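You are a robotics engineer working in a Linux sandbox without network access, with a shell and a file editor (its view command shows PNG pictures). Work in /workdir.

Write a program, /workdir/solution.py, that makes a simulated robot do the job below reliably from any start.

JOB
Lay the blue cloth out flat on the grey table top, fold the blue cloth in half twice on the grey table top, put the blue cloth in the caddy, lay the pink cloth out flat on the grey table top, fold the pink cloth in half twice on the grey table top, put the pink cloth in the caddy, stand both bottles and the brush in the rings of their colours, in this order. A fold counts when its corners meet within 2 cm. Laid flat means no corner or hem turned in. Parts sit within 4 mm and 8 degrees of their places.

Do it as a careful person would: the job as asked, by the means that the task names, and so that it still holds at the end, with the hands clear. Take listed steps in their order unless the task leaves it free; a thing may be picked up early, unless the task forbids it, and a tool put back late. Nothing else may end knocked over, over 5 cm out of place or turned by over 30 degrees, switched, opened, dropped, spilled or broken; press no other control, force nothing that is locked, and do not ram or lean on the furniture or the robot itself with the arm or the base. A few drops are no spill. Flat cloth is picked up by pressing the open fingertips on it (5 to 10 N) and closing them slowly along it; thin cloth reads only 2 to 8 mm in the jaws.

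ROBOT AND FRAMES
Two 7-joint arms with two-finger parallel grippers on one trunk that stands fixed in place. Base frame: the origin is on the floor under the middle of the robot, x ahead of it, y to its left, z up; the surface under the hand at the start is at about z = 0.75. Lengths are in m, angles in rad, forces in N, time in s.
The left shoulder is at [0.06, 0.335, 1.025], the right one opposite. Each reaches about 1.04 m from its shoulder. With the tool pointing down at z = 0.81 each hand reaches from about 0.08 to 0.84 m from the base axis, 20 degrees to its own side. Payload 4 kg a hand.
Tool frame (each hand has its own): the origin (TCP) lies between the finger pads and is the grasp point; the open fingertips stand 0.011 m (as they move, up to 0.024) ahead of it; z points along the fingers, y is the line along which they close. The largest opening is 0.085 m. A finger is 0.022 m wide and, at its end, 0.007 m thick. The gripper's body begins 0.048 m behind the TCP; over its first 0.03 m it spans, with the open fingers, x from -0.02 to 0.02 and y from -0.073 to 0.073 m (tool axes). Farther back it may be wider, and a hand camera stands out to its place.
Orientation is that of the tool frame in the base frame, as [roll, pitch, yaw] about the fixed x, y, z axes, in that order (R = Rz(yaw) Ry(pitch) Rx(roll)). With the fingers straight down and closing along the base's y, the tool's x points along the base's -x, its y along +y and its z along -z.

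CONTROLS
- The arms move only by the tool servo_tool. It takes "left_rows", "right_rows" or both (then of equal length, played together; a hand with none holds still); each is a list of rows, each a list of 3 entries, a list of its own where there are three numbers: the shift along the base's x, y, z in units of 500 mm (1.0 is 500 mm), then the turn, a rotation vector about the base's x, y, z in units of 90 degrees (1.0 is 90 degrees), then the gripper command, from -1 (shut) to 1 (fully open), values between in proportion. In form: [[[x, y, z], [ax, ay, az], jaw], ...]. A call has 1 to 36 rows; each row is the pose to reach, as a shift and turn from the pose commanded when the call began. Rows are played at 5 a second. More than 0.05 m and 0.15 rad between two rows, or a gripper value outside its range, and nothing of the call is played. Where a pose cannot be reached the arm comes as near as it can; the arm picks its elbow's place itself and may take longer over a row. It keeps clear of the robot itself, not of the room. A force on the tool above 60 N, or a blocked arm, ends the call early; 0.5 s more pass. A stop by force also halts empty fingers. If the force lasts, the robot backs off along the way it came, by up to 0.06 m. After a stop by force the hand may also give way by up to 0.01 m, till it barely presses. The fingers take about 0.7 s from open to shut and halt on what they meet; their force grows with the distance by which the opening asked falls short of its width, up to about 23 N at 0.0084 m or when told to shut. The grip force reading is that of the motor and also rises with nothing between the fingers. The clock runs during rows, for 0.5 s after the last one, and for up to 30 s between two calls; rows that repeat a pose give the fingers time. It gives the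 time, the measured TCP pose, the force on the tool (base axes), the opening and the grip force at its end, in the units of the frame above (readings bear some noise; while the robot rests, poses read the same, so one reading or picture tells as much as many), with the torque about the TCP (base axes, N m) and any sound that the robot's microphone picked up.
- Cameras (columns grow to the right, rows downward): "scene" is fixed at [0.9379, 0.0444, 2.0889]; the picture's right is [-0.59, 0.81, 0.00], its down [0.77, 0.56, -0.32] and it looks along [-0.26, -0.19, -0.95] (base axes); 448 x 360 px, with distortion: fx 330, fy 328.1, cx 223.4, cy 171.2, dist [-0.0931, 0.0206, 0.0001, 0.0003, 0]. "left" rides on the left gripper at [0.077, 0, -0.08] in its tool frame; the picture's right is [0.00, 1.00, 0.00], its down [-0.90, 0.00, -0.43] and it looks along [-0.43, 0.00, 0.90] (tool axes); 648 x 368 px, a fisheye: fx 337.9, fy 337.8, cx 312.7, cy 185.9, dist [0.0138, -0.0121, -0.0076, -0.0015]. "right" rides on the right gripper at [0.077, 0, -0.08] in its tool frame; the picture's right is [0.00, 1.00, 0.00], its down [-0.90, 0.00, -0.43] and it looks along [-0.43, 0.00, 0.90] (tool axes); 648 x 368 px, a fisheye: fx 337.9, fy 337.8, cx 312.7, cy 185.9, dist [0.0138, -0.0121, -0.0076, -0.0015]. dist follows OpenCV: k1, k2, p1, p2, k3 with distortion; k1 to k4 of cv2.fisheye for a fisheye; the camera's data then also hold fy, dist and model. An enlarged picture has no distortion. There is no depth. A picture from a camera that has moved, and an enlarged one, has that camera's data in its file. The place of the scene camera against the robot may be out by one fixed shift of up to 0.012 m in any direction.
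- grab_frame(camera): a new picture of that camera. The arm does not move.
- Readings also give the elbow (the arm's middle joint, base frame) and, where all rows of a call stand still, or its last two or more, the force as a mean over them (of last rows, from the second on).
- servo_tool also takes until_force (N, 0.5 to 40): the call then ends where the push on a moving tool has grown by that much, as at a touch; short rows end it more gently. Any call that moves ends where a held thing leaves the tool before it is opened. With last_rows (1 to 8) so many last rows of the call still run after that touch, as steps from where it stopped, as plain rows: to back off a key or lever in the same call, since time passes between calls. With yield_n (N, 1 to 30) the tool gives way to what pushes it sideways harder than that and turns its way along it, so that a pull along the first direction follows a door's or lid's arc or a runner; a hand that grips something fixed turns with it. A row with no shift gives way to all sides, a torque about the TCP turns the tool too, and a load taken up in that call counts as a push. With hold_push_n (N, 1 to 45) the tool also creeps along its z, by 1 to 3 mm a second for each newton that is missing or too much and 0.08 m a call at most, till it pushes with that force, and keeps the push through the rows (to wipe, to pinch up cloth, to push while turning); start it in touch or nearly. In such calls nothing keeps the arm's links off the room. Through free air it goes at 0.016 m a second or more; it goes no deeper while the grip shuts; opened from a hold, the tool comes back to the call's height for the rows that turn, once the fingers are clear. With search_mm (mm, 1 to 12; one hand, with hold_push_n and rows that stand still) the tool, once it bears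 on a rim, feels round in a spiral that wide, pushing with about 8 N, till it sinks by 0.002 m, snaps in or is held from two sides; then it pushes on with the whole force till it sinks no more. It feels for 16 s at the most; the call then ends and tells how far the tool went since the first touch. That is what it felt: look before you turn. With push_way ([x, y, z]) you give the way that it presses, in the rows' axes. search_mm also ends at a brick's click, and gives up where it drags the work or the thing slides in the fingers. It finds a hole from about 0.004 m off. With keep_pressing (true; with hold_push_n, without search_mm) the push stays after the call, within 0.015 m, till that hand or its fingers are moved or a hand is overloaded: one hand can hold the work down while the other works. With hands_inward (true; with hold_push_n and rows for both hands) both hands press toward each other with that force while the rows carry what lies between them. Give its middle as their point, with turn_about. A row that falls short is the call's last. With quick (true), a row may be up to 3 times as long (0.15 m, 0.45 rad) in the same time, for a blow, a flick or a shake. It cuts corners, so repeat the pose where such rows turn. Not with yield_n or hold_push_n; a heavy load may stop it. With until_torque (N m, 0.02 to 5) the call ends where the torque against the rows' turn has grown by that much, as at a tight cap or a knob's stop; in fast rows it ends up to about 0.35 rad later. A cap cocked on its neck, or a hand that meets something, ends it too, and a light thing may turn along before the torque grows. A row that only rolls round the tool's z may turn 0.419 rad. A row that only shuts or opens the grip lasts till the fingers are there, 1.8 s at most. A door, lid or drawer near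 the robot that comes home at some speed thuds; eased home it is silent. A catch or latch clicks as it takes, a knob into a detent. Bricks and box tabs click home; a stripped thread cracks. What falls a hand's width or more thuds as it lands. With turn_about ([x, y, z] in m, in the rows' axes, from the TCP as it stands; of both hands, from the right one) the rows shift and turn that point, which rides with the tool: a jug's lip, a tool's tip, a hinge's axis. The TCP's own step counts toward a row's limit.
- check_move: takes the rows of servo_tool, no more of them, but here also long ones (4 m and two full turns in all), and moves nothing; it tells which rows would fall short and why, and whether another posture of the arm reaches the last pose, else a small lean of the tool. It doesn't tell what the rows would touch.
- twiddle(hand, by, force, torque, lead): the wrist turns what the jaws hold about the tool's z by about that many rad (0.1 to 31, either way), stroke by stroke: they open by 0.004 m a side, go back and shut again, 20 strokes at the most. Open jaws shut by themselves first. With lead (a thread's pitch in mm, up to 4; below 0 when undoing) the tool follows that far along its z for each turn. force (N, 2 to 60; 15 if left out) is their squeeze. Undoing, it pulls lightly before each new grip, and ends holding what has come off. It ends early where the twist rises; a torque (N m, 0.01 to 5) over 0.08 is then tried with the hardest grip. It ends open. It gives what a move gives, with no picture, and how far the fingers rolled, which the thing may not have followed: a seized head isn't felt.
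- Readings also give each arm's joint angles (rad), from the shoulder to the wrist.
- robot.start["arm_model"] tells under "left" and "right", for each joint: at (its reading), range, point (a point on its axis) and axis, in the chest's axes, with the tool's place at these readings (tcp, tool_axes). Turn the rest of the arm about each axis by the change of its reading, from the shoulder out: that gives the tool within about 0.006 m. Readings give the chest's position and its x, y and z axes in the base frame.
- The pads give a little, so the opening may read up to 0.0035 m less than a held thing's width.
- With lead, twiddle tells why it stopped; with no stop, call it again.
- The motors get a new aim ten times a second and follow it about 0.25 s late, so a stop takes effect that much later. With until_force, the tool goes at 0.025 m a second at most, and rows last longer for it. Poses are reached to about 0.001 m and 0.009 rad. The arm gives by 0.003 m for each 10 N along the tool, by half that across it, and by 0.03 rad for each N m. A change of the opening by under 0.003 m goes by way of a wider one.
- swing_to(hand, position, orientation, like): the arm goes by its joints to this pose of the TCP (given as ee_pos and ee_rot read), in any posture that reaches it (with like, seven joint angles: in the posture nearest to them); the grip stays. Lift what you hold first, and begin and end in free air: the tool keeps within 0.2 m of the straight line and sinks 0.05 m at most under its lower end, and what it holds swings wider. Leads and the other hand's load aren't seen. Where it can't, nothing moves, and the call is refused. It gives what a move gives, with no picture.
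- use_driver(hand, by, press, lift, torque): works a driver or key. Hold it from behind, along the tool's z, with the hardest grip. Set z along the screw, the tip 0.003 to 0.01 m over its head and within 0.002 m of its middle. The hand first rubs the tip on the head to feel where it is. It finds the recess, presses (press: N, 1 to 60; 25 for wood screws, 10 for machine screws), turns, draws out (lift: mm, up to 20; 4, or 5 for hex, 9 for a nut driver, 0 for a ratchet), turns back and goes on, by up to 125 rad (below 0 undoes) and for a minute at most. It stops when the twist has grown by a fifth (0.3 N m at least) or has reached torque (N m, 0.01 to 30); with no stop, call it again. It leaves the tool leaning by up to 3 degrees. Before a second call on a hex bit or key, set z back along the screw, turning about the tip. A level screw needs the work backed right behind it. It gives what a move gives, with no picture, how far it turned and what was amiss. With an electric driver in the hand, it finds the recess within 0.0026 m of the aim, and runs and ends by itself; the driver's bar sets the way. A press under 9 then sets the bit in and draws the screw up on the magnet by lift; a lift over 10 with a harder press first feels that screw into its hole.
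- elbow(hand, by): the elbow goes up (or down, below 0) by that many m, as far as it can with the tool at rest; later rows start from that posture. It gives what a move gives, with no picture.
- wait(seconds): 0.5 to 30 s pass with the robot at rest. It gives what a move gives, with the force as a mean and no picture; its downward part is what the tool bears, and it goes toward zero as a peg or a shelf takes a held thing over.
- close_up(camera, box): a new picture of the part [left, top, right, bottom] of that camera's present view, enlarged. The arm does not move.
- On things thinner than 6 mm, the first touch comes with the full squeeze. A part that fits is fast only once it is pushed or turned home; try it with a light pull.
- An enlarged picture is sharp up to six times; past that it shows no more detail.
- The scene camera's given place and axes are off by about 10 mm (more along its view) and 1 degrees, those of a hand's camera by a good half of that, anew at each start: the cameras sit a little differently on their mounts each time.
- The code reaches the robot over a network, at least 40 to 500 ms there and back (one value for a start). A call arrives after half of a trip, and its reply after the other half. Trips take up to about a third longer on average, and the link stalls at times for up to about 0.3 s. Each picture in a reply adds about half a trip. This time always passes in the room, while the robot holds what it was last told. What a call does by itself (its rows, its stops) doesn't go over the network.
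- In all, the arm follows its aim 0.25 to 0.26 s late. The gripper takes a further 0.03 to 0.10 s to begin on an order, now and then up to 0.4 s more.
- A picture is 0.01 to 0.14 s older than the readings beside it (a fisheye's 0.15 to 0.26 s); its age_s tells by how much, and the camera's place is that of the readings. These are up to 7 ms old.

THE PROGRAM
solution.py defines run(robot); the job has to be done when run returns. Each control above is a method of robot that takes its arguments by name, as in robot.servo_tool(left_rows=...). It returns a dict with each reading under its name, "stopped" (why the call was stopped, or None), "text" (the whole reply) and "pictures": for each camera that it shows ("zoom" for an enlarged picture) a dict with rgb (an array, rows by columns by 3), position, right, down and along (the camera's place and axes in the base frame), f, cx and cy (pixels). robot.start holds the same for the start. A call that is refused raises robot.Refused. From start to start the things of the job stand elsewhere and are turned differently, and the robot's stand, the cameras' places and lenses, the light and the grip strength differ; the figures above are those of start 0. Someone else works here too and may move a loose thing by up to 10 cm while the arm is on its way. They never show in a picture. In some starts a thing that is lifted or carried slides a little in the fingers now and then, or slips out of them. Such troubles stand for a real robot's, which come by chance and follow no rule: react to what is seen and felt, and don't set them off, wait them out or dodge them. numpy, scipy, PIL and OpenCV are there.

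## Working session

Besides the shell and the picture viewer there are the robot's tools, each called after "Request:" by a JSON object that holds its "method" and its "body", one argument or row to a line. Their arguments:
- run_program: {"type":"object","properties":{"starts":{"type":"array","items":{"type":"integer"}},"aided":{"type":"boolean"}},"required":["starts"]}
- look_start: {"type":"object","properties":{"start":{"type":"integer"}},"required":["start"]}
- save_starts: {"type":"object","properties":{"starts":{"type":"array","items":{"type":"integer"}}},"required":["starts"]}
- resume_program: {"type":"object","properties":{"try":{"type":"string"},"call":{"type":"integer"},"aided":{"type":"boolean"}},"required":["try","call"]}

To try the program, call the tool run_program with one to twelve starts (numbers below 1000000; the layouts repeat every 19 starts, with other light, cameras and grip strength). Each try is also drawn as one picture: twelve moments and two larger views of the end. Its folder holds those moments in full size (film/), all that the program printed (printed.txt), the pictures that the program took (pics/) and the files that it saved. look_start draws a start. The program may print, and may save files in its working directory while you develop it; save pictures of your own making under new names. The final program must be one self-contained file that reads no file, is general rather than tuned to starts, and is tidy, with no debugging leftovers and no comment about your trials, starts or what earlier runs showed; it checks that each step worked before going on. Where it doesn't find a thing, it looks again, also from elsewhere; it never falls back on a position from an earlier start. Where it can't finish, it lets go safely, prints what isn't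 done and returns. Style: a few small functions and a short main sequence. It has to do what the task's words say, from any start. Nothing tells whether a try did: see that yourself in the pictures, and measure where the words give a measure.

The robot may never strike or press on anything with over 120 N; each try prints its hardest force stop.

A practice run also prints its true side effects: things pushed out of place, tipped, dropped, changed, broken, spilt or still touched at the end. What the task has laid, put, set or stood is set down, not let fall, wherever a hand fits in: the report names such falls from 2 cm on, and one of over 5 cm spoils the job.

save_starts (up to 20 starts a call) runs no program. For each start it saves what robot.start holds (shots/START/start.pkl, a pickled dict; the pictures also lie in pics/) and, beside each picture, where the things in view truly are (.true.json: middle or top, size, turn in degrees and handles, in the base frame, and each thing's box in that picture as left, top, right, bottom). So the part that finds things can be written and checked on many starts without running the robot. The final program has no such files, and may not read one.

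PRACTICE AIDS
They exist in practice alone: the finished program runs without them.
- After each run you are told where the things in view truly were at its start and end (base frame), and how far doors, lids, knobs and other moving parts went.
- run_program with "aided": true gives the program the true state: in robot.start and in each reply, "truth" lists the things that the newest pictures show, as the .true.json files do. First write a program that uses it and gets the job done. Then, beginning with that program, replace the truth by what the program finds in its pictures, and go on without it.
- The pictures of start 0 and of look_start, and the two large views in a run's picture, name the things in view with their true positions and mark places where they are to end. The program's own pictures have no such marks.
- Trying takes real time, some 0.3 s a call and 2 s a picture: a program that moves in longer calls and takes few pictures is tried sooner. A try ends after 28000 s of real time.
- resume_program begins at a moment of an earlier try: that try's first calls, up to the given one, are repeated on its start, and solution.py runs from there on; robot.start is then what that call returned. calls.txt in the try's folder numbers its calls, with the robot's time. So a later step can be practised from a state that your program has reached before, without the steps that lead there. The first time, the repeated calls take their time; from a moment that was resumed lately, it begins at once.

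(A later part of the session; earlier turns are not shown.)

Request:
{"method": "run_program", "body": {
  "starts": [131,132,133,135,137,139,140,142,143,145,146,147]
}}

```text
start 131: the program ran to its end; ended at 1014 s after 483 calls; force stops 0; side effects: none; picture: runs/102_start131/film.png
truly, at the start (base frame, m): blue cloth middle [0.462, 0.152, 0.769], its own corners [[0.467, 0.151, 0.751], [0.438, 0.047, 0.751], [0.422, 0.152, 0.788], [0.515, 0.243, 0.751]], 29% lying open; grey table top top [0.75, -0.1, 0.75], turned 90.0 degrees; caddy top [0.572, -0.365, 0.754], turned -90.0 degrees; pink cloth middle [0.707, 0.271, 0.764], its own corners [[0.636, 0.296, 0.751], [0.669, 0.22, 0.751], [0.824, 0.213, 0.751], [0.774, 0.331, 0.754]], 30% lying open; spray bottle middle [0.643, -0.622, 0.81], turned -48.0 degrees; polish bottle middle [0.554, -0.549, 0.795], turned 94.0 degrees; dusting brush middle [0.434, -0.61, 0.798], turned -9.0 degrees; panel caddy middle [0.572, -0.388, 0.77], turned -90.0 degrees
truly, at the end (base frame, m): blue cloth middle [0.656, -0.359, 0.757], its own corners [[0.596, -0.294, 0.755], [0.59, -0.295, 0.759], [0.596, -0.292, 0.76], [0.598, -0.293, 0.755]], 27% lying open; grey table top top [0.75, -0.1, 0.75], turned 90.0 degrees; caddy top [0.573, -0.367, 0.754], turned -90.0 degrees; pink cloth middle [0.499, -0.353, 0.758], its own corners [[0.442, -0.29, 0.761], [0.438, -0.289, 0.755], [0.436, -0.29, 0.755], [0.434, -0.29, 0.759]], 24% lying open; spray bottle middle [0.711, -0.487, 0.814], turned -49.0 degrees; polish bottle middle [0.648, -0.483, 0.799], turned 96.0 degrees; dusting brush middle [0.591, -0.481, 0.802], turned -10.0 degrees; panel caddy middle [0.572, -0.391, 0.77], turned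 -90.0 degrees

start 132: the program ran to its end; ended at 860 s after 438 calls; force stops 0; side effects: none; picture: runs/102_start132/film.png
truly, at the start (base frame, m): blue cloth middle [0.449, 0.422, 0.766], its own corners [[0.446, 0.447, 0.751], [0.417, 0.35, 0.751], [0.459, 0.426, 0.779], [0.548, 0.517, 0.751]], 34% lying open; grey table top top [0.75, 0.05, 0.75], turned 90.0 degrees; caddy top [0.572, -0.215, 0.754], turned -90.0 degrees; pink cloth middle [0.681, 0.322, 0.762], its own corners [[0.615, 0.357, 0.751], [0.664, 0.295, 0.751], [0.801, 0.267, 0.751], [0.695, 0.267, 0.751]], 24% lying open; spray bottle middle [0.431, -0.434, 0.81], turned -39.0 degrees; polish bottle middle [0.537, -0.47, 0.795], turned -15.0 degrees; dusting brush middle [0.655, -0.414, 0.798], turned -16.0 degrees; panel caddy middle [0.572, -0.238, 0.77], turned -90.0 degrees
truly, at the end (base frame, m): blue cloth middle [0.654, -0.206, 0.757], its own corners [[0.594, -0.143, 0.755], [0.59, -0.142, 0.757], [0.592, -0.14, 0.758], [0.596, -0.141, 0.755]], 26% lying open; grey table top top [0.75, 0.05, 0.75], turned 90.0 degrees; caddy top [0.572, -0.216, 0.754], turned -90.0 degrees; pink cloth middle [0.493, -0.204, 0.757], its own corners [[0.422, -0.145, 0.755], [0.434, -0.145, 0.757], [0.434, -0.143, 0.755], [0.425, -0.143, 0.758]], 26% lying open; spray bottle middle [0.711, -0.335, 0.814], turned -39.0 degrees; polish bottle middle [0.648, -0.332, 0.799], turned -15.0 degrees; dusting brush middle [0.589, -0.329, 0.802], turned -74.0 degrees; panel caddy middle [0.572, -0.239, 0.77], turned -90.0 degrees

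start 133: the program ran to its end; ended at 1160 s after 501 calls; force stops 0; side effects: none; picture: runs/102_start133/film.png
truly, at the start (base frame, m): blue cloth middle [0.459, 0.261, 0.766], its own corners [[0.471, 0.272, 0.751], [0.48, 0.179, 0.751], [0.438, 0.265, 0.786], [0.472, 0.394, 0.752]], 31% lying open; grey table top top [0.75, -0.1, 0.75], turned 90.0 degrees; caddy top [0.572, -0.365, 0.754], turned -90.0 degrees; pink cloth middle [0.72, 0.175, 0.767], its own corners [[0.639, 0.203, 0.751], [0.68, 0.13, 0.751], [0.837, 0.171, 0.752], [0.807, 0.206, 0.754]], 22% lying open; spray bottle middle [0.379, -0.553, 0.81], turned 123.0 degrees; polish bottle middle [0.619, -0.582, 0.795], turned -88.0 degrees; dusting brush middle [0.44, -0.643, 0.798], turned -67.0 degrees; panel caddy middle [0.572, -0.388, 0.77], turned -90.0 degrees
truly, at the end (base frame, m): blue cloth middle [0.649, -0.356, 0.757], its own corners [[0.591, -0.292, 0.755], [0.582, -0.294, 0.755], [0.584, -0.292, 0.758], [0.591, -0.29, 0.755]], 26% lying open; grey table top top [0.75, -0.1, 0.75], turned 90.0 degrees; caddy top [0.57, -0.366, 0.754], turned -90.0 degrees; pink cloth middle [0.494, -0.36, 0.757], its own corners [[0.435, -0.294, 0.756], [0.444, -0.297, 0.76], [0.438, -0.291, 0.755], [0.435, -0.291, 0.755]], 26% lying open; spray bottle middle [0.709, -0.486, 0.814], turned 123.0 degrees; polish bottle middle [0.645, -0.481, 0.799], turned -87.0 degrees; dusting brush middle [0.588, -0.476, 0.802], turned -72.0 degrees; panel caddy middle [0.57, -0.389, 0.77], turned -90.0 degrees

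start 135: the program ran to its end; ended at 2443 s after 1068 calls; force stops 0; side effects: none; picture: runs/102_start135/film.png
truly, at the start (base frame, m): blue cloth middle [0.361, 0.48, 0.768], its own corners [[0.378, 0.494, 0.751], [0.392, 0.423, 0.761], [0.373, 0.483, 0.801], [0.404, 0.559, 0.751]], 27% lying open; grey table top top [0.65, 0.1, 0.75], turned 90.0 degrees; caddy top [0.472, -0.165, 0.754], turned -90.0 degrees; pink cloth middle [0.599, 0.326, 0.767], its own corners [[0.555, 0.405, 0.751], [0.559, 0.308, 0.751], [0.698, 0.228, 0.751], [0.672, 0.368, 0.757]], 28% lying open; spray bottle middle [0.287, -0.34, 0.81], turned -95.0 degrees; polish bottle middle [0.52, -0.365, 0.795], turned 34.0 degrees; dusting brush middle [0.481, -0.429, 0.798], turned 127.0 degrees; panel caddy middle [0.472, -0.188, 0.77], turned -90.0 degrees
truly, at the end (base frame, m): blue cloth middle [0.551, -0.155, 0.758], its own corners [[0.486, -0.089, 0.76], [0.5, -0.087, 0.755], [0.499, -0.091, 0.756], [0.485, -0.088, 0.755]], 27% lying open; grey table top top [0.65, 0.1, 0.75], turned 90.0 degrees; caddy top [0.47, -0.164, 0.754], turned -91.0 degrees; pink cloth middle [0.391, -0.152, 0.758], its own corners [[0.333, -0.086, 0.765], [0.327, -0.088, 0.764], [0.328, -0.089, 0.758], [0.331, -0.089, 0.757]], 25% lying open; spray bottle middle [0.608, -0.284, 0.814], turned -4.0 degrees; polish bottle middle [0.543, -0.28, 0.799], turned 112.0 degrees; dusting brush middle [0.485, -0.275, 0.802], turned 127.0 degrees; panel caddy middle [0.469, -0.187, 0.77], turned -91.0 degrees

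start 137: the program ran to its end; ended at 1754 s after 802 calls; force stops 0; side effects: none; picture: runs/102_start137/film.png
truly, at the start (base frame, m): blue cloth middle [0.381, 0.326, 0.77], its own corners [[0.36, 0.314, 0.751], [0.368, 0.228, 0.776], [0.49, 0.365, 0.751], [0.383, 0.41, 0.751]], 30% lying open; grey table top top [0.7, -0.05, 0.75], turned 90.0 degrees; caddy top [0.522, -0.315, 0.754], turned -90.0 degrees; pink cloth middle [0.638, 0.262, 0.768], its own corners [[0.572, 0.316, 0.751], [0.592, 0.23, 0.751], [0.755, 0.203, 0.751], [0.731, 0.292, 0.765]], 25% lying open; spray bottle middle [0.426, -0.55, 0.81], turned -2.0 degrees; polish bottle middle [0.511, -0.525, 0.795], turned -135.0 degrees; dusting brush middle [0.631, -0.524, 0.798], turned -136.0 degrees; panel caddy middle [0.522, -0.338, 0.77], turned -90.0 degrees
truly, at the end (base frame, m): blue cloth middle [0.594, -0.307, 0.757], its own corners [[0.529, -0.249, 0.756], [0.538, -0.245, 0.76], [0.528, -0.245, 0.755], [0.524, -0.247, 0.755]], 27% lying open; grey table top top [0.7, -0.05, 0.75], turned 90.0 degrees; caddy top [0.514, -0.315, 0.754], turned -91.0 degrees; pink cloth middle [0.43, -0.304, 0.757], its own corners [[0.373, -0.236, 0.765], [0.37, -0.239, 0.758], [0.368, -0.24, 0.759], [0.367, -0.241, 0.765]], 26% lying open; spray bottle middle [0.652, -0.434, 0.814], turned -1.0 degrees; polish bottle middle [0.587, -0.43, 0.799], turned -157.0 degrees; dusting brush middle [0.531, -0.426, 0.802], turned 167.0 degrees; panel caddy middle [0.514, -0.338, 0.77], turned -91.0 degrees

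start 139: the program ran to its end; ended at 1309 s after 580 calls; force stops 0; side effects: none; picture: runs/102_start139/film.png
truly, at the start (base frame, m): blue cloth middle [0.502, 0.325, 0.768], its own corners [[0.487, 0.328, 0.75], [0.522, 0.231, 0.751], [0.475, 0.324, 0.786], [0.547, 0.395, 0.751]], 26% lying open; grey table top top [0.8, 0.0, 0.75], turned 90.0 degrees; caddy top [0.622, -0.265, 0.754], turned -90.0 degrees; pink cloth middle [0.726, 0.272, 0.767], its own corners [[0.648, 0.303, 0.751], [0.676, 0.23, 0.751], [0.846, 0.251, 0.751], [0.802, 0.329, 0.754]], 27% lying open; spray bottle middle [0.449, -0.465, 0.81], turned -89.0 degrees; polish bottle middle [0.63, -0.497, 0.795], turned 54.0 degrees; dusting brush middle [0.521, -0.492, 0.798], turned -50.0 degrees; panel caddy middle [0.622, -0.288, 0.77], turned -90.0 degrees
truly, at the end (base frame, m): blue cloth middle [0.703, -0.255, 0.757], its own corners [[0.641, -0.188, 0.756], [0.645, -0.19, 0.755], [0.641, -0.193, 0.755], [0.638, -0.191, 0.756]], 26% lying open; grey table top top [0.8, 0.0, 0.75], turned 90.0 degrees; caddy top [0.622, -0.265, 0.754], turned -90.0 degrees; pink cloth middle [0.544, -0.254, 0.758], its own corners [[0.483, -0.188, 0.765], [0.481, -0.189, 0.756], [0.481, -0.192, 0.756], [0.49, -0.188, 0.756]], 26% lying open; spray bottle middle [0.762, -0.384, 0.814], turned -89.0 degrees; polish bottle middle [0.698, -0.38, 0.799], turned 53.0 degrees; dusting brush middle [0.64, -0.376, 0.802], turned -50.0 degrees; panel caddy middle [0.622, -0.288, 0.77], turned -90.0 degrees

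start 140: the program ran to its end; ended at 3062 s after 1388 calls; force stops 0; side effects: none; picture: runs/102_start140/film.png
truly, at the start (base frame, m): blue cloth middle [0.349, 0.467, 0.768], its own corners [[0.352, 0.482, 0.751], [0.349, 0.39, 0.751], [0.322, 0.464, 0.79], [0.407, 0.59, 0.751]], 30% lying open; grey table top top [0.65, 0.1, 0.75], turned 90.0 degrees; caddy top [0.472, -0.165, 0.754], turned -90.0 degrees; pink cloth middle [0.603, 0.379, 0.769], its own corners [[0.514, 0.423, 0.751], [0.571, 0.344, 0.751], [0.729, 0.384, 0.751], [0.641, 0.408, 0.769]], 20% lying open; spray bottle middle [0.37, -0.355, 0.81], turned -87.0 degrees; polish bottle middle [0.556, -0.435, 0.795], turned -174.0 degrees; dusting brush middle [0.598, -0.361, 0.798], turned 16.0 degrees; panel caddy middle [0.472, -0.188, 0.77], turned -90.0 degrees
truly, at the end (base frame, m): blue cloth middle [0.547, -0.156, 0.758], its own corners [[0.479, -0.095, 0.758], [0.485, -0.093, 0.761], [0.489, -0.093, 0.766], [0.484, -0.093, 0.755]], 25% lying open; grey table top top [0.65, 0.1, 0.75], turned 90.0 degrees; caddy top [0.472, -0.167, 0.754], turned -90.0 degrees; pink cloth middle [0.391, -0.157, 0.757], its own corners [[0.329, -0.095, 0.762], [0.331, -0.093, 0.755], [0.327, -0.095, 0.756], [0.325, -0.095, 0.761]], 26% lying open; spray bottle middle [0.613, -0.286, 0.814], turned -131.0 degrees; polish bottle middle [0.547, -0.28, 0.799], turned 176.0 degrees; dusting brush middle [0.49, -0.279, 0.802], turned -54.0 degrees; panel caddy middle [0.472, -0.191, 0.77], turned -90.0 degrees

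start 142: the program ran to its end; ended at 3125 s after 1389 calls; force stops 0; side effects: none; picture: runs/102_start142/film.png
truly, at the start (base frame, m): blue cloth middle [0.477, 0.29, 0.768], its own corners [[0.486, 0.304, 0.751], [0.509, 0.229, 0.756], [0.486, 0.31, 0.782], [0.515, 0.418, 0.751]], 31% lying open; grey table top top [0.75, -0.05, 0.75], turned 90.0 degrees; caddy top [0.572, -0.315, 0.754], turned -90.0 degrees; pink cloth middle [0.727, 0.277, 0.767], its own corners [[0.65, 0.295, 0.751], [0.702, 0.241, 0.751], [0.854, 0.24, 0.751], [0.782, 0.353, 0.754]], 30% lying open; spray bottle middle [0.512, -0.562, 0.81], turned 56.0 degrees; polish bottle middle [0.412, -0.576, 0.795], turned -147.0 degrees; dusting brush middle [0.664, -0.53, 0.798], turned -167.0 degrees; panel caddy middle [0.572, -0.338, 0.77], turned -90.0 degrees
truly, at the end (base frame, m): blue cloth middle [0.647, -0.303, 0.757], its own corners [[0.582, -0.239, 0.756], [0.583, -0.242, 0.755], [0.584, -0.241, 0.755], [0.586, -0.239, 0.757]], 25% lying open; grey table top top [0.75, -0.05, 0.75], turned 90.0 degrees; caddy top [0.569, -0.309, 0.754], turned -89.0 degrees; pink cloth middle [0.489, -0.301, 0.757], its own corners [[0.429, -0.236, 0.76], [0.423, -0.241, 0.758], [0.425, -0.24, 0.756], [0.427, -0.236, 0.755]], 27% lying open; spray bottle middle [0.71, -0.424, 0.814], turned 57.0 degrees; polish bottle middle [0.647, -0.423, 0.799], turned -147.0 degrees; dusting brush middle [0.589, -0.421, 0.802], turned 153.0 degrees; panel caddy middle [0.569, -0.332, 0.77], turned -89.0 degrees

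start 143: the program ran to its end; ended at 986 s after 440 calls; force stops 0; side effects: none; picture: runs/102_start143/film.png
truly, at the start (base frame, m): blue cloth middle [0.421, 0.249, 0.771], its own corners [[0.388, 0.251, 0.75], [0.389, 0.17, 0.751], [0.369, 0.258, 0.787], [0.525, 0.293, 0.751]], 26% lying open; grey table top top [0.7, -0.05, 0.75], turned 90.0 degrees; caddy top [0.522, -0.315, 0.754], turned -90.0 degrees; pink cloth middle [0.688, 0.214, 0.768], its own corners [[0.594, 0.247, 0.751], [0.645, 0.178, 0.751], [0.816, 0.204, 0.751], [0.783, 0.207, 0.782]], 21% lying open; spray bottle middle [0.414, -0.586, 0.81], turned 80.0 degrees; polish bottle middle [0.367, -0.511, 0.795], turned -161.0 degrees; dusting brush middle [0.51, -0.548, 0.798], turned -35.0 degrees; panel caddy middle [0.522, -0.338, 0.77], turned -90.0 degrees
truly, at the end (base frame, m): blue cloth middle [0.601, -0.3, 0.758], its own corners [[0.53, -0.239, 0.759], [0.535, -0.239, 0.763], [0.542, -0.239, 0.757], [0.541, -0.239, 0.759]], 26% lying open; grey table top top [0.7, -0.05, 0.75], turned 90.0 degrees; caddy top [0.519, -0.308, 0.754], turned -91.0 degrees; pink cloth middle [0.444, -0.298, 0.759], its own corners [[0.382, -0.234, 0.759], [0.388, -0.234, 0.755], [0.38, -0.237, 0.756], [0.378, -0.235, 0.757]], 26% lying open; spray bottle middle [0.656, -0.428, 0.814], turned 81.0 degrees; polish bottle middle [0.594, -0.423, 0.799], turned -150.0 degrees; dusting brush middle [0.534, -0.421, 0.802], turned -35.0 degrees; panel caddy middle [0.518, -0.332, 0.77], turned -91.0 degrees

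start 145: the program ran to its end; ended at 2759 s after 1188 calls; force stops 3, the hardest at 64 N; side effects: none; picture: runs/102_start145/film.png
truly, at the start (base frame, m): blue cloth middle [0.494, 0.225, 0.766], its own corners [[0.466, 0.212, 0.751], [0.455, 0.112, 0.751], [0.448, 0.202, 0.794], [0.558, 0.312, 0.751]], 32% lying open; grey table top top [0.75, -0.05, 0.75], turned 90.0 degrees; caddy top [0.572, -0.315, 0.754], turned -90.0 degrees; pink cloth middle [0.708, 0.279, 0.768], its own corners [[0.647, 0.353, 0.751], [0.68, 0.269, 0.751], [0.81, 0.208, 0.751], [0.798, 0.308, 0.764]], 24% lying open; spray bottle middle [0.559, -0.604, 0.81], turned 22.0 degrees; polish bottle middle [0.469, -0.5, 0.795], turned -107.0 degrees; dusting brush middle [0.648, -0.564, 0.798], turned -93.0 degrees; panel caddy middle [0.572, -0.338, 0.77], turned -90.0 degrees
truly, at the end (base frame, m): blue cloth middle [0.544, 0.019, 0.753], its own corners [[0.603, -0.045, 0.752], [0.608, -0.044, 0.752], [0.599, -0.05, 0.757], [0.609, -0.038, 0.754]], 27% lying open; grey table top top [0.75, -0.05, 0.75], turned 90.0 degrees; caddy top [0.887, 0.156, 0.754], turned -87.0 degrees; pink cloth middle [0.734, 0.356, 0.763], its own corners [[0.775, 0.286, 0.751], [0.777, 0.378, 0.751], [0.763, 0.382, 0.754], [0.6, 0.39, 0.755]], 27% lying open; spray bottle middle [0.559, -0.604, 0.81], turned 22.0 degrees; polish bottle middle [0.469, -0.5, 0.795], turned -107.0 degrees; dusting brush middle [0.648, -0.564, 0.798], turned -93.0 degrees
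Stopped: the caddy is not to be seen. Not done: blue cloth, pink cloth, polish bottle, spray bottle, brush.

start 146: the program ran to its end; ended at 1734 s after 787 calls; force stops 0; side effects: none; picture: runs/102_start146/film.png
truly, at the start (base frame, m): blue cloth middle [0.476, 0.299, 0.767], its own corners [[0.493, 0.292, 0.751], [0.496, 0.231, 0.761], [0.484, 0.321, 0.793], [0.534, 0.401, 0.751]], 30% lying open; grey table top top [0.75, -0.05, 0.75], turned 90.0 degrees; caddy top [0.572, -0.315, 0.754], turned -90.0 degrees; pink cloth middle [0.689, 0.229, 0.768], its own corners [[0.626, 0.284, 0.751], [0.633, 0.202, 0.751], [0.796, 0.16, 0.751], [0.787, 0.243, 0.755]], 24% lying open; spray bottle middle [0.544, -0.591, 0.81], turned 100.0 degrees; polish bottle middle [0.68, -0.577, 0.795], turned -113.0 degrees; dusting brush middle [0.589, -0.516, 0.798], turned 131.0 degrees; panel caddy middle [0.572, -0.338, 0.77], turned -90.0 degrees
truly, at the end (base frame, m): blue cloth middle [0.646, -0.312, 0.757], its own corners [[0.579, -0.251, 0.763], [0.583, -0.25, 0.756], [0.581, -0.249, 0.755], [0.587, -0.251, 0.766]], 25% lying open; grey table top top [0.75, -0.05, 0.75], turned 90.0 degrees; caddy top [0.574, -0.322, 0.754], turned -90.0 degrees; pink cloth middle [0.494, -0.314, 0.758], its own corners [[0.431, -0.251, 0.762], [0.427, -0.254, 0.759], [0.432, -0.252, 0.755], [0.433, -0.252, 0.755]], 26% lying open; spray bottle middle [0.715, -0.441, 0.814], turned 90.0 degrees; polish bottle middle [0.649, -0.437, 0.799], turned -112.0 degrees; dusting brush middle [0.593, -0.434, 0.802], turned 132.0 degrees; panel caddy middle [0.574, -0.345, 0.77], turned -90.0 degrees

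start 147: the program ran to its end; ended at 1203 s after 599 calls; force stops 0; side effects: none; picture: runs/102_start147/film.png
truly, at the start (base frame, m): blue cloth middle [0.448, 0.39, 0.767], its own corners [[0.468, 0.42, 0.75], [0.461, 0.337, 0.761], [0.494, 0.38, 0.771], [0.503, 0.508, 0.751]], 30% lying open; grey table top top [0.75, 0.05, 0.75], turned 90.0 degrees; caddy top [0.572, -0.215, 0.754], turned -90.0 degrees; pink cloth middle [0.718, 0.288, 0.767], its own corners [[0.654, 0.357, 0.751], [0.69, 0.27, 0.751], [0.824, 0.218, 0.751], [0.81, 0.322, 0.754]], 24% lying open; spray bottle middle [0.409, -0.465, 0.81], turned 55.0 degrees; polish bottle middle [0.475, -0.488, 0.795], turned -49.0 degrees; dusting brush middle [0.534, -0.412, 0.798], turned 164.0 degrees; panel caddy middle [0.572, -0.238, 0.77], turned -90.0 degrees
truly, at the end (base frame, m): blue cloth middle [0.66, -0.206, 0.757], its own corners [[0.602, -0.138, 0.755], [0.603, -0.144, 0.759], [0.598, -0.139, 0.757], [0.6, -0.14, 0.756]], 26% lying open; grey table top top [0.75, 0.05, 0.75], turned 90.0 degrees; caddy top [0.572, -0.215, 0.754], turned -90.0 degrees; pink cloth middle [0.496, -0.198, 0.758], its own corners [[0.441, -0.131, 0.756], [0.432, -0.133, 0.759], [0.431, -0.134, 0.76], [0.444, -0.13, 0.755]], 25% lying open; spray bottle middle [0.713, -0.332, 0.814], turned 59.0 degrees; polish bottle middle [0.649, -0.328, 0.799], turned -160.0 degrees; dusting brush middle [0.59, -0.327, 0.802], turned 164.0 degrees; panel caddy middle [0.572, -0.238, 0.77], turned -90.0 degrees
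```

View /workdir/runs/102_start145/film.png

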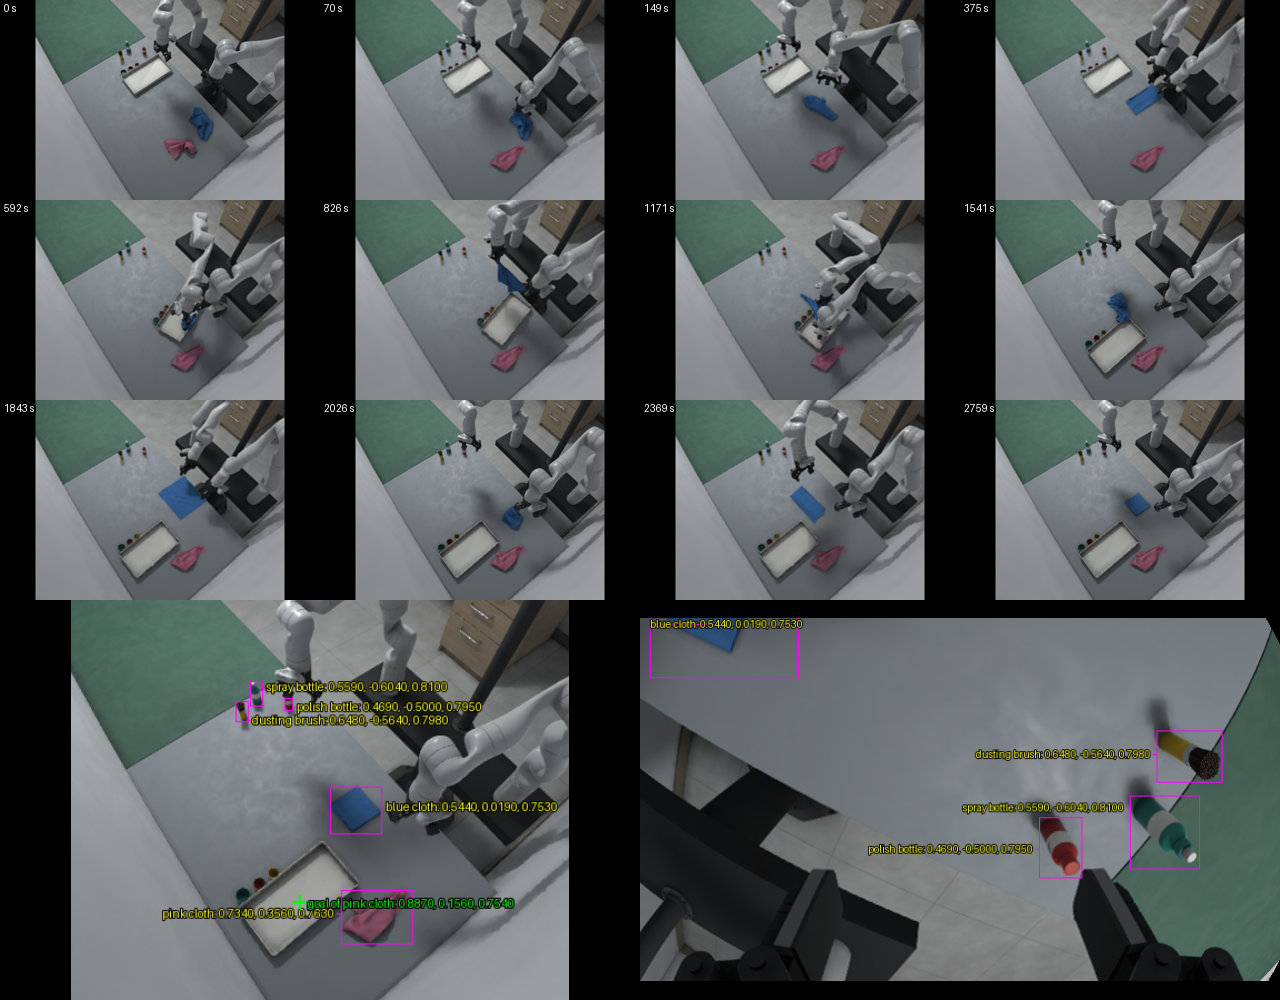

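```bash
cd /workdir; head -5 runs/102_start145/calls.txt | cut -c1-300; grep -n -i "force on the tool above\|above 60\|blocked\|overload\|too high\| N" runs/102_start145/calls.txt | cut -c1-260 | head; ls runs/102_start145/pics | wc -l; ls runs/102_start145/pics | head -4; ls runs/102_start145/film; cat dev/pm.py
```

```text
1 4.8 s servo_tool
2 6.0 s wait
3 6.2 s close_up
4 8.7 s servo_tool
5 9.9 s wait
418
000_left.json
000_left.png
000_right.json
000_right.png
00_0s.png
01_70s.png
02_149s.png
03_375s.png
04_592s.png
05_826s.png
06_1171s.png
07_1541s.png
08_1843s.png
09_2026s.png
10_2369s.png
11_2759s.png
import sys,cv2,glob,os,numpy as np
# p.py run start cols px from to [step]  : montage of the program's own pictures
r,s,cols,n,a,b=sys.argv[1],sys.argv[2],*map(int,sys.argv[3:7])
fs=sorted((int(os.path.basename(f).split('_')[0]),f) for f in glob.glob(f'/workdir/runs/{r}_start{s}/pics/*.png'))
fs=[(k,f) for k,f in fs if a<=k<=b and (len(sys.argv)<8 or sys.argv[7] in f)]
ims=[]
for k,f in fs:
    m=cv2.imread(f); m=cv2.resize(m,(n,n),interpolation=cv2.INTER_AREA)
    m=cv2.convertScaleAbs(m,alpha=min(2,135/m.mean())); cv2.putText(m,str(k),(3,14),0,0.5,(0,255,0),1); ims.append(m)
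ims+=[ims[0]*0]*(-len(ims)%cols)
cv2.imwrite('/workdir/pics/m.png',np.vstack([np.hstack(ims[i:i+cols]) for i in range(0,len(ims),cols)]))
print(len(fs))
```

```bash
cd /workdir; awk '$2>370 && $2<600' runs/102_start145/calls.txt | tr '\n' ';' | sed 's/ s servo_tool//g; s/ s wait/w/g; s/ s close_up/C/g; s/ s grab_frame/G/g; s/ s elbow/e/g'; echo; ls runs/102_start145/pics/*.png | sed 's/.*\///; s/.png//' | sed -n 25,60p | tr '\n' ' '; awk '/close_up|grab_frame/{n++; if($2>370&&$2<600) printf "%d:%s ",n,$2}' runs/102_start145/calls.txt; sed -n '/^def stow/,$p' dev/d_fold.py; sed -n '/^def best_single/,$p' dev/c_cloth.py
```

```text
195 374.8;196 376.6;197 377.9;198 382.6;199 384.2;200 387.4;201 388.6w;202 388.7G;203 389.0G;204 390.5;205 391.6w;206 391.9G;207 392.1G;208 393.1;209 396.3;210 400.3;211 402.9 s swing_to;212 404.1w;213 404.2C;214 408.2;215 410.5;216 414.2;217 418.2;218 419.4w;219 419.6C;220 421.9;221 423.1w;222 423.2C;223 425.0;224 426.2w;225 426.4C;226 430.4;227 431.9;228 437.4;229 438.5;230 440.6;231 441.8w;232 441.9C;233 444.9;234 448.3;235 449.6;236 454.8;237 455.9;238 463.9;239 465.8;240 468.8;241 471.6;242 472.8w;243 473.0C;244 475.2;245 486.1 s swing_to;246 486.3G;247 486.6G;248 487.6e;249 489.7;250 490.9w;251 491.0C;252 492.7e;253 496.7;254 498.2;255 506.1;256 507.2;257 508.9;258 510.2;259 513.1;260 515.9;261 516.0G;262 518.1;263 519.3w;264 519.5C;265 521.5;266 522.7w;267 522.9C;268 525.7;269 527.1;270 534.0;271 535.1;272 537.3;273 538.5w;274 538.6C;275 541.6;276 543.1;277 559.8;278 560.8;279 562.1;280 564.8;281 568.3;282 572.0;283 574.3;284 575.5w;285 575.8C;286 578.3;287 579.5w;288 579.7C;289 583.0;290 586.5;291 587.5 s swing_to;292 588.8 s swing_to;293 591.9;294 594.8;295 596.0w;296 596.2C;297 598.9;
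1002_zoom 1005_zoom 1016_zoom 1019_zoom 102_zoom 1031_zoom 1034_zoom 1045_zoom 1048_zoom 1059_zoom 1062_zoom 106_zoom 1073_zoom 1077_zoom 1088_zoom 1099_zoom 109_zoom 1106_zoom 1113_zoom 1120_zoom 1132_zoom 1138_zoom 113_zoom 1145_zoom 1156_zoom 1162_zoom 1169_zoom 116_zoom 1177_left 1178_right 1181_left 1182_right 1185_left 1186_right 1193_zoom 119_zoom 45:388.7 46:389.0 47:391.9 48:392.1 49:404.2 50:419.6 51:423.2 52:426.4 53:441.9 54:473.0 55:486.3 56:486.6 57:491.0 58:516.0 59:519.5 60:522.9 61:538.6 62:575.8 63:579.7 64:596.2 def stow(rig, caddy, along):
    """Turns the held cloth and draws it over the caddy's rim, to lie that far along the caddy."""
    start = rig.pose["right"][:2] + [0.012, 0]
    stations = ((0.16, 0.06, 10), (0.06, 0.055, 15), (-0.03, 0.035, 20), (-0.047, 0.014, 20))
    path = [*(make_pose(start + [0.085, 0] - 0.085 * heading(turn), 0.055, turn - 90) for turn in range(0, 91, 10)),
            *(make_pose(on_caddy(caddy, (along, side)), height, caddy[2], (0, tip)) for side, height, tip in stations)]
    if rig.move({"right": [reaching("right", pose) for pose in path]}, speed=0.1):
        pose = changed(rig.pose["right"], (0, -0.006), opening=0.026)
        rig.move({"right": [pose, pose, pose, changed(pose, (0, -0.009), 0.02), changed(pose, rise=0.06)]}, speed=0.05)


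def inspect_fold(rig, colour, xy, corners):
    """The box of the folded cloth near xy, and its worst fault, 1 being as much as a good fold may have."""
    size, tolerance = ((0.129, 0.265), 0.0105) if corners == FAR else ((0.134, 0.1345), 0.007)
    outline = see_cloth(rig, colour, xy)
    box = fit_box(outline)
    sides, _, stray = box_faults(outline, box)
    partings = [parting(rig.last_picture, outline, i) for i in corners]
    log("NOTE q %.1f %.1f" % (np.abs(sides - np.tile(size, 2)).max() / tolerance, stray / 0.015))
    return box, max(np.abs(sides - np.tile(size, 2)).max() / tolerance, stray / 0.015, *partings)


def finish_fold(rig, colour, xy, first, leeway):
    """Strokes the corners of a fresh fold flat; gives the cloth's box if they then meet, else None."""
    corners = FAR if first else [1]
    box, fault = inspect_fold(rig, colour, xy, corners)
    for _ in range(2 if fault < 3 else 0):
        for i in corners:
            stroke_corner(rig, box, i, 0.04, 0.007 if first else 0.009)
        box, fault = inspect_fold(rig, colour, box.mean(axis=0), corners)
        if fault < leeway:
            return box
    return None


def fold_and_stow(rig, colour, place, front, caddy, along, leeway):
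    """One go at laying the cloth flat, folding it twice and putting it in the caddy; tells whether all went well."""
    box = flatten(rig, colour, place, front)
    if box is None:
        return False
    for first, side, y in ((True, NEAR, max(0, place[1] - 0.03)), (False, RIGHT, max(0.025, place[1] - 0.1))):
        box = bring_to_edge(rig, colour, box, side, np.array([front - JUT, y]))
        if box is None or not fold(rig, colour, box, front, first):
            return False
        box = finish_fold(rig, colour, box[FAR].mean(axis=0) - [CLOTH / 4, 0], first, leeway)
        if box is None:
            return False
    caddy = find_caddy(rig, caddy[:2])
    if not take_pack(rig, colour, box, front):
        return False
    stow(rig, caddy, along)
    return not holders(rig) and inspect_fold(rig, colour, on_caddy(caddy, (along, 0)), [3])[1] < leeway + 0.1
def best_single(rig, colour, outline, hand, dice):
    """A pinch for one hand across the likeliest corner that is within its reach and clear of the other cloth."""
    def clear(xy):
        return xy[1] > rig.between - ROOM and (other is None or depth_in(other, xy) < -PINCH)

    centre, (other, _) = middle(outline), cloth_outline(rig.last_picture, OTHER[colour])
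    ranked = sorted(tips(outline), key=lambda tip: -tip[1] - 3 * norm(outline[tip[0]] - centre) - dice())
    spots = [(outline[i] + 0.03 * into, into) for i, _, into in ranked if clear(outline[i])]
    for xy, way in [*spots, (centre, outward(hand, centre))]:
        pose = grip_pose(hand, xy, -way if way @ outward(hand, xy) > 0 else way, range(0, 25, 4))
        if pose is not None:
            return {hand: pose}
    return None


def likely_pairs(outline, last, dice):
    """Pairs of tips, left one first, ranked as neighbouring corners other than those held last."""
    choices, found = [], sorted(tips(outline), key=lambda tip: -outline[tip[0], 1])
    for (i, first, _), (j, second, _) in itertools.combinations(found, 2):
        gap, abreast = norm(outline[i] - outline[j]), unit(outline[i] - outline[j])[1]
        if gap > 0.14:
            straight = gap / (STEP * min((j - i) % len(outline), (i - j) % len(outline)))
            again = sum(norm(last - outline[k]).min() < 0.06 for k in (i, j)) if len(last) else 0
            choices.append((first + second + 2 * straight + 1 / (1 + ((gap - 0.25) / 0.05) ** 2)
                            + 0.25 * abreast - (0, 0.2, 1.5)[again] + dice(), outline[[i, j]]))
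    return [pair for _, pair in sorted(choices, key=lambda choice: -choice[0])]


def pick_cloth(rig, colour, chance=0.0):
    """Pinches the cloth where it lies, the elbow kept up and away from the wall; gives the hand that holds it."""
    random = np.random.default_rng(int(rig.reply["time"]))
    xy = locate_cloth(rig, colour)
    hand = "left" if xy[1] > rig.between - ROOM else "right"
    for attempt in range(6):
        rig.raise_elbow(hand)
        outline = see_cloth(rig, colour, xy, hand)
        xy = middle(outline)
        poses = best_single(rig, colour, outline, hand, lambda: random.normal(0, chance + 0.2 * attempt))
        rig.raise_elbow(hand)
        if poses and pinch(rig, poses):
            return hand
    raise Unfinished(f"the {colour} cloth could not be picked up")
```

```bash
cd /workdir; python3 dev/pm.py 102 145 6 300 218 300 zoom; cp pics/m.png pics/m1.png; python3 dev/pm.py 102 145 3 600 240 270 scene; python3 -c "
import cv2,numpy as np
a=cv2.imread('pics/m1.png');b=cv2.imread('pics/m.png');cv2.imwrite('pics/m.png',np.vstack([a,b]))"; sed -n '/^def take_pack/,/^def stow/p' dev/d_fold.py; sed -n '/^def locate_cloth/,/^def best_single/p' dev/c_cloth.py | grep -v "^$"
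```

```text
9
def take_pack(rig, colour, box, front):
    """Slides the folded cloth over the table's edge and takes it by its first fold; tells whether it is held."""
    side, x = LEFT, front - JUT - 0.001
    for _ in range(3):
        goal = np.array([x + norm(box[side].mean(axis=0) - box.mean(axis=0)), rig.between - 0.06])
        box = fit_box(twirl(rig, colour, box.mean(axis=0), goal, nearest(-bearing(ahead(box[side])), 0)))
        side, way = NEAR, ahead(box[NEAR])
        log("NOTE jut", *np.round(1000 * (front - box[NEAR, 0])).astype(int))
        if np.abs(box[NEAR, 0] - x).max() < 0.0055:
            grip = make_pose(box[NEAR].mean(axis=0), 0, bearing(way) - 90)
            return take_edge(rig, {"right": grip}, way, front, FLAP + 0.001)
    return False


def stow(rig, caddy, along):
def locate_cloth(rig, colour):
    """Roughly where the cloth lies, by the scene camera or else by looking about with the hands."""
    travel(rig, {})
    for pic in itertools.chain([rig.picture("scene")], outlooks(rig, (0.55, rig.between + 0.25))):
        outline, _ = cloth_outline(pic, colour, 0.015)
        if outline is not None:
            return middle(outline)
    raise Unfinished(f"the {colour} cloth is not to be seen")
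def see_cloth(rig, colour, xy, hand="right"):
    """The outline of the cloth, which is expected near xy."""
    for _ in range(4):
        outline, whole = cloth_outline(view(rig, hand, xy, **(LEFT_VIEW if hand == "left" else {})), colour)
        if whole and norm(middle(outline) - xy) < 0.08:
            return outline
        xy = locate_cloth(rig, colour) if outline is None else middle(outline)
    raise Unfinished(f"there is no clear view of the {colour} cloth")
def tips(outline):
    """The outline's tips: the index, the likeness to a corner (0 to 1) and the way into the cloth."""
    def angles(reach):
        back, ahead = (np.roll(outline, k, axis=0) - outline for k in (reach, -reach))
        return (bearing(back.T) - bearing(ahead.T)) % 360
    fine, plain, broad = angles(4), angles(9), angles(22)
    found = np.flatnonzero((plain == minimum_filter1d(plain, 17, mode="wrap")) & (plain < 145))
    unlike = (np.maximum(0, fine - 105) / 35) ** 2 + ((plain - 88) / 40) ** 2 + ((broad - 88) / 35) ** 2
    into = unit(gaussian_filter1d(outline, 10, axis=0, mode="wrap") - outline)
    return [(i, 1 / (1 + unlike[i]), into[i]) for i in found]
def fit_box(outline):
    """Corners of the four straight sides that fit the outline: near right, far right, far left, near left."""
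    centre, size, angle = cv2.minAreaRect(outline.astype(np.float32))
    ways = [heading(nearest(angle, 0, 90) + turn) for turn in (180, 270, 0, 90)]
    lines = []
    for way in ways:
        out, along = (outline - centre) @ way, (outline - centre) @ across(way)
        side = (out > 0) & (np.abs(along) < 0.8 * np.abs(along).max())
        if side.sum() < 2:
            side = out > 0
        dx, dy, x, y = cv2.fitLine(outline[side].astype(np.float32) * 1000, cv2.DIST_L1, 0, 0.01, 0.001).ravel()
        lines.append(np.cross([x / 1000, y / 1000, 1], [dx, dy, 0]))
    meets = np.cross(lines, np.roll(lines, -1, axis=0))
    return meets[:, :2] / (meets[:, 2:] + 1e-12)
def box_faults(outline, box):
    """The length of each side, the gap at each corner, and the outline's largest stray from the box."""
    sides = norm(box - np.roll(box, -1, axis=0))
    gaps = np.array([norm(outline - corner).min() for corner in box])
    return sides, gaps, max(abs(depth_in(box, point)) for point in outline)
def bluntness(outline, way):
    """How much the outline's tip in that direction falls short of a square corner."""
    offsets = outline - outline[np.argmax(outline @ way)]
    back, aside = -offsets @ way, offsets @ across(way)
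    flanks = [(back > 0.008) & (back < 0.022) & (sign * aside > 0) for sign in (1, -1)]
    return np.mean([np.mean((np.abs(aside) - back)[flank]) for flank in flanks if flank.any()])
def shading(pic, box, i):
    """How much darker than its surroundings the cloth is, from a corner of its box inward in steps of half a mm."""
    grid = box[i] + np.indices((130, 130)).T @ unit(box[[i - 1, i - 3]] - box[i]) / 2000
    pixels = pixels_of(pic, np.insert(grid, 2, TABLE + 0.003, axis=2)).astype(np.float32)
    light = np.log(cv2.remap(pic["rgb"], pixels, None, cv2.INTER_LINEAR).sum(axis=2) + 10.0)
    return cv2.GaussianBlur(light, (0, 0), 3.7) - cv2.GaussianBlur(light, (0, 0), 1.2)
def darkest_line(shade, length, angles):
    lines = [cv2.ellipse(np.zeros((41, 41)), (20, 20), (length // 2, 0), angle, 0, 360, 1) for angle in angles]
    return max(cv2.filter2D(shade, -1, line / line.sum(), borderType=cv2.BORDER_CONSTANT).max() for line in lines)
def parting(pic, outline, i):
    """How far the layers part at a corner of a folded cloth, 1 being too far: by a notch, a hem set back or an ear."""
    box = fit_box(outline)
    shade = shading(pic, box, i)
    signs = (norm(outline - box[i]).min() / 0.007, darkest_line(shade[29:, 29:], 40, range(0, 180, 6)) / 0.038,
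             darkest_line(shade[6:70, 6:70], 28, range(115, 156, 5)) / 0.11)
    log("NOTE p%d" % i, *np.round(signs, 1)); global SIGNS; SIGNS = signs  # dbg
    return max(signs)
# ---------------------------------------------------------------- handling cloth
ROOM = 0.16  # from the middle of the cloth's place to where the fingers would come too near the caddy
PINCH = 0.05  # opening with which a pinch begins
SHUTTING = np.array([1, 1, *np.linspace(1, 0, 8), 0])
def holders(rig):
    """The hands that are shut on cloth."""
    return [hand for hand in HANDS if rig.pose[hand][6] == 0 and rig.width(hand) > 0.0008]
def leaning(xy, yaw, back, lean, opening=0.0):
    """Fingertips on the table at xy, the wrist leaning toward `back`."""
    return make_pose(xy, 0.011 * abs(np.sin(np.radians(lean))), yaw, -lean * back, opening)
def grip_pose(hand, xy, back, leans):
    """A pinch at xy that closes across `back`, with the first of the leans that the arm reaches."""
    yaw = handy(hand, xy, bearing(back))
    poses = [leaning(xy, yaw, heading(nearest(yaw, bearing(back), 180)), lean, PINCH) for lean in leans]
    return next((pose for pose in poses if in_reach(hand, pose)), None)
def pinch_spot(outline, tip, way):
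    """Where to pinch near a tip, closing across `way`, so that the inner finger stands on cloth."""
    offsets = np.arange(-0.07, 0.071, STEP)
    for inset in (0.018, 0.024, 0.03, 0.036, 0.042):
        on = [s for s in offsets if depth_in(outline, tip + inset * way + s * across(way)) > 0]
        if len(on) * STEP > 0.038:
            break
    if not on:
        return tip + 0.02 * unit(middle(outline) - tip)
    offset = on[0] + 0.009 if abs(on[0]) < abs(on[-1]) else on[-1] - 0.009
    return tip + inset * way + offset * across(way)
def pair_poses(rig, outline, pair):
    """Pinches at a pair of tips, the wrists leaning apart, or None if the hands cannot."""
    way = unit(pair[0] - pair[1])
    spots = [pinch_spot(outline, tip, -SIDE[hand] * way) for hand, tip in zip(HANDS, pair)]
    gap = norm(spots[0] - spots[1])
    leans = [*np.arange(np.interp(gap, (0.09, 0.16), (12, 4)), 32, 4), *([0, -6, -12] if gap > 0.19 else [])]
    poses = {hand: grip_pose(hand, xy, SIDE[hand] * way, leans) for hand, xy in zip(HANDS, spots)}
    feasible = way[1] > 0.55 and spots[1][1] > rig.between - ROOM and all(pose is not None for pose in poses.values())
    return poses if feasible else None
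def drawn_back(opening):
    """How far open fingertips stand behind shut ones."""
    return 0.013 * (max(0, opening - 0.015) / 0.07) ** 2
def gather(rig, paths, shift=(0, 0)):
    """Presses the open fingertips down and shuts them along these poses; gives the hands that then hold cloth."""
    paths = {h: [changed(pose, rise=0.002 - drawn_back(pose[6])) for pose in path] for h, path in paths.items()}
    rig.move({h: path[:1] for h, path in paths.items()}, speed=0.05)
    rig.move({h: [changed(pose, rise=rig.pose[h][2] - path[0][2]) for pose in path] for h, path in paths.items()},
             hold_push_n=9)
    rig.move({h: [changed(rig.pose[h], shift, 0.02)] for h in paths}, speed=0.1)
    return holders(rig)
def approach(rig, poses):
    """Brings hands just above these poses, by way of their rest if they must; tells whether they got there."""
    goals = {hand: changed(pose, rise=0.03) for hand, pose in poses.items()}
    if travel(rig, goals):
        return True
    travel(rig, {})
    for hand in HANDS:
        straighten(rig, hand)
    return travel(rig, goals)
def pinch(rig, poses):
    if not approach(rig, poses):
        return []
    return gather(rig, {h: [changed(pose, opening=gap) for gap in PINCH * SHUTTING] for h, pose in poses.items()})
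def withdraw(rig, hand):
    """Takes an empty hand away from the other one, which stays."""
    away = unit((rig.pose[hand] - rig.pose[OTHER[hand]])[:2])
    rig.move({hand: [reaching(hand, changed(rig.pose[hand], 0.06 * away, 0.06, opening=PINCH)),
                     changed(rest_pose(rig, hand), (0, 0.08 * SIDE[hand]))]}, **BRISK)
def let_go(rig, hands, way, opening=0.035, stroke=0.045, sink=0.0):
    """Opens away from the cloth and strokes the held hem out along `way` with the inner finger."""
    stations = ((0, 0), (0, 0), (stroke, -sink), (stroke, -sink), (stroke, 0.03))
    rig.move({h: [changed(rig.pose[h], (opening / 2 + shift) * way, rise, opening=opening) for shift, rise in stations]
              for h in hands}, speed=0.07)
def trail(rig, hand, start, end):
    """Lets the cloth hang from one hand, then draws it out on the table from start to end."""
    way, yaw = unit(end - start), handy(hand, end, bearing(end - start) + 90)
    up = changed(rig.pose[hand], 0.25 * (start - rig.pose[hand][:2]), 0.22)
    top = make_pose(start, 0.37, yaw, 25 * outward(hand, start))
    if rig.move({hand: [reaching(hand, up), reaching(hand, top)]}, spin=12, quick=True):
        rig.move({hand: [reaching(hand, make_pose(end - 0.03 * way, 0.036, yaw)),
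                         reaching(hand, make_pose(end, 0.009, yaw))]}, speed=0.18)
    let_go(rig, [hand], way)
def lay_down(rig, place):
    """Draws the cloth out at its place if a hand still holds it."""
    for hand in holders(rig)[:1]:
        withdraw(rig, OTHER[hand])
        trail(rig, hand, place + [0, 0.03 - 0.14 * SIDE[hand]], place + [0, 0.03 + 0.12 * SIDE[hand]])
def spread(rig, place, front):
    """Lifts the cloth with both hands, pulls it taut and draws it onto the table over the front edge."""
    top, far = (place[0] - 0.06, CLOTH + 0.03, 0), place[0] + CLOTH / 2
    def pose(hand, gap, lean, x, height, tip):
        y = place[1] + max(0, gap - 0.22) / 2 + SIDE[hand] * gap / 2
        return make_pose((x, y), height, 270 * SIDE[hand], (tip, -lean * SIDE[hand]))
    def path(hand, gap, stations):
        leans = [lean for lean in range(8, 26, 2) if in_reach(hand, pose(hand, gap, lean, far + 0.04, 0.04, 0))]
        return [reaching(hand, pose(hand, gap, min(leans, default=26), *station)) for station in stations]
    def move(gap, *stations, **options):
        return rig.move({hand: path(hand, gap, stations) for hand in HANDS}, **options)
    def apart():
        return norm(rig.pose["left"][:2] - rig.pose["right"][:2])
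    if move(apart(), (top[0], 0.22, 0), top):
        if apart() < 0.16:
            rig.wait(0.5)
        move(1.36 * CLOTH, top, speed=0.025, until_force=3)
    if len(holders(rig)) == 2 and move(apart() - 0.006, (front - 0.05, 0.27, -15), (front - 0.05, 0.18, -20),
                                       (far - 0.07, 0.026, 0), (far - 0.025, 0.006, 0), speed=0.15):
        let_go(rig, HANDS, X[:2])
def best_single(rig, colour, outline, hand, dice):Traceback (most recent call last):
  File "/workdir/dev/pm.py", line 10, in <module>
    ims+=[ims[0]*0]*(-len(ims)%cols)
          ~~~^^^
IndexError: list index out of range
```

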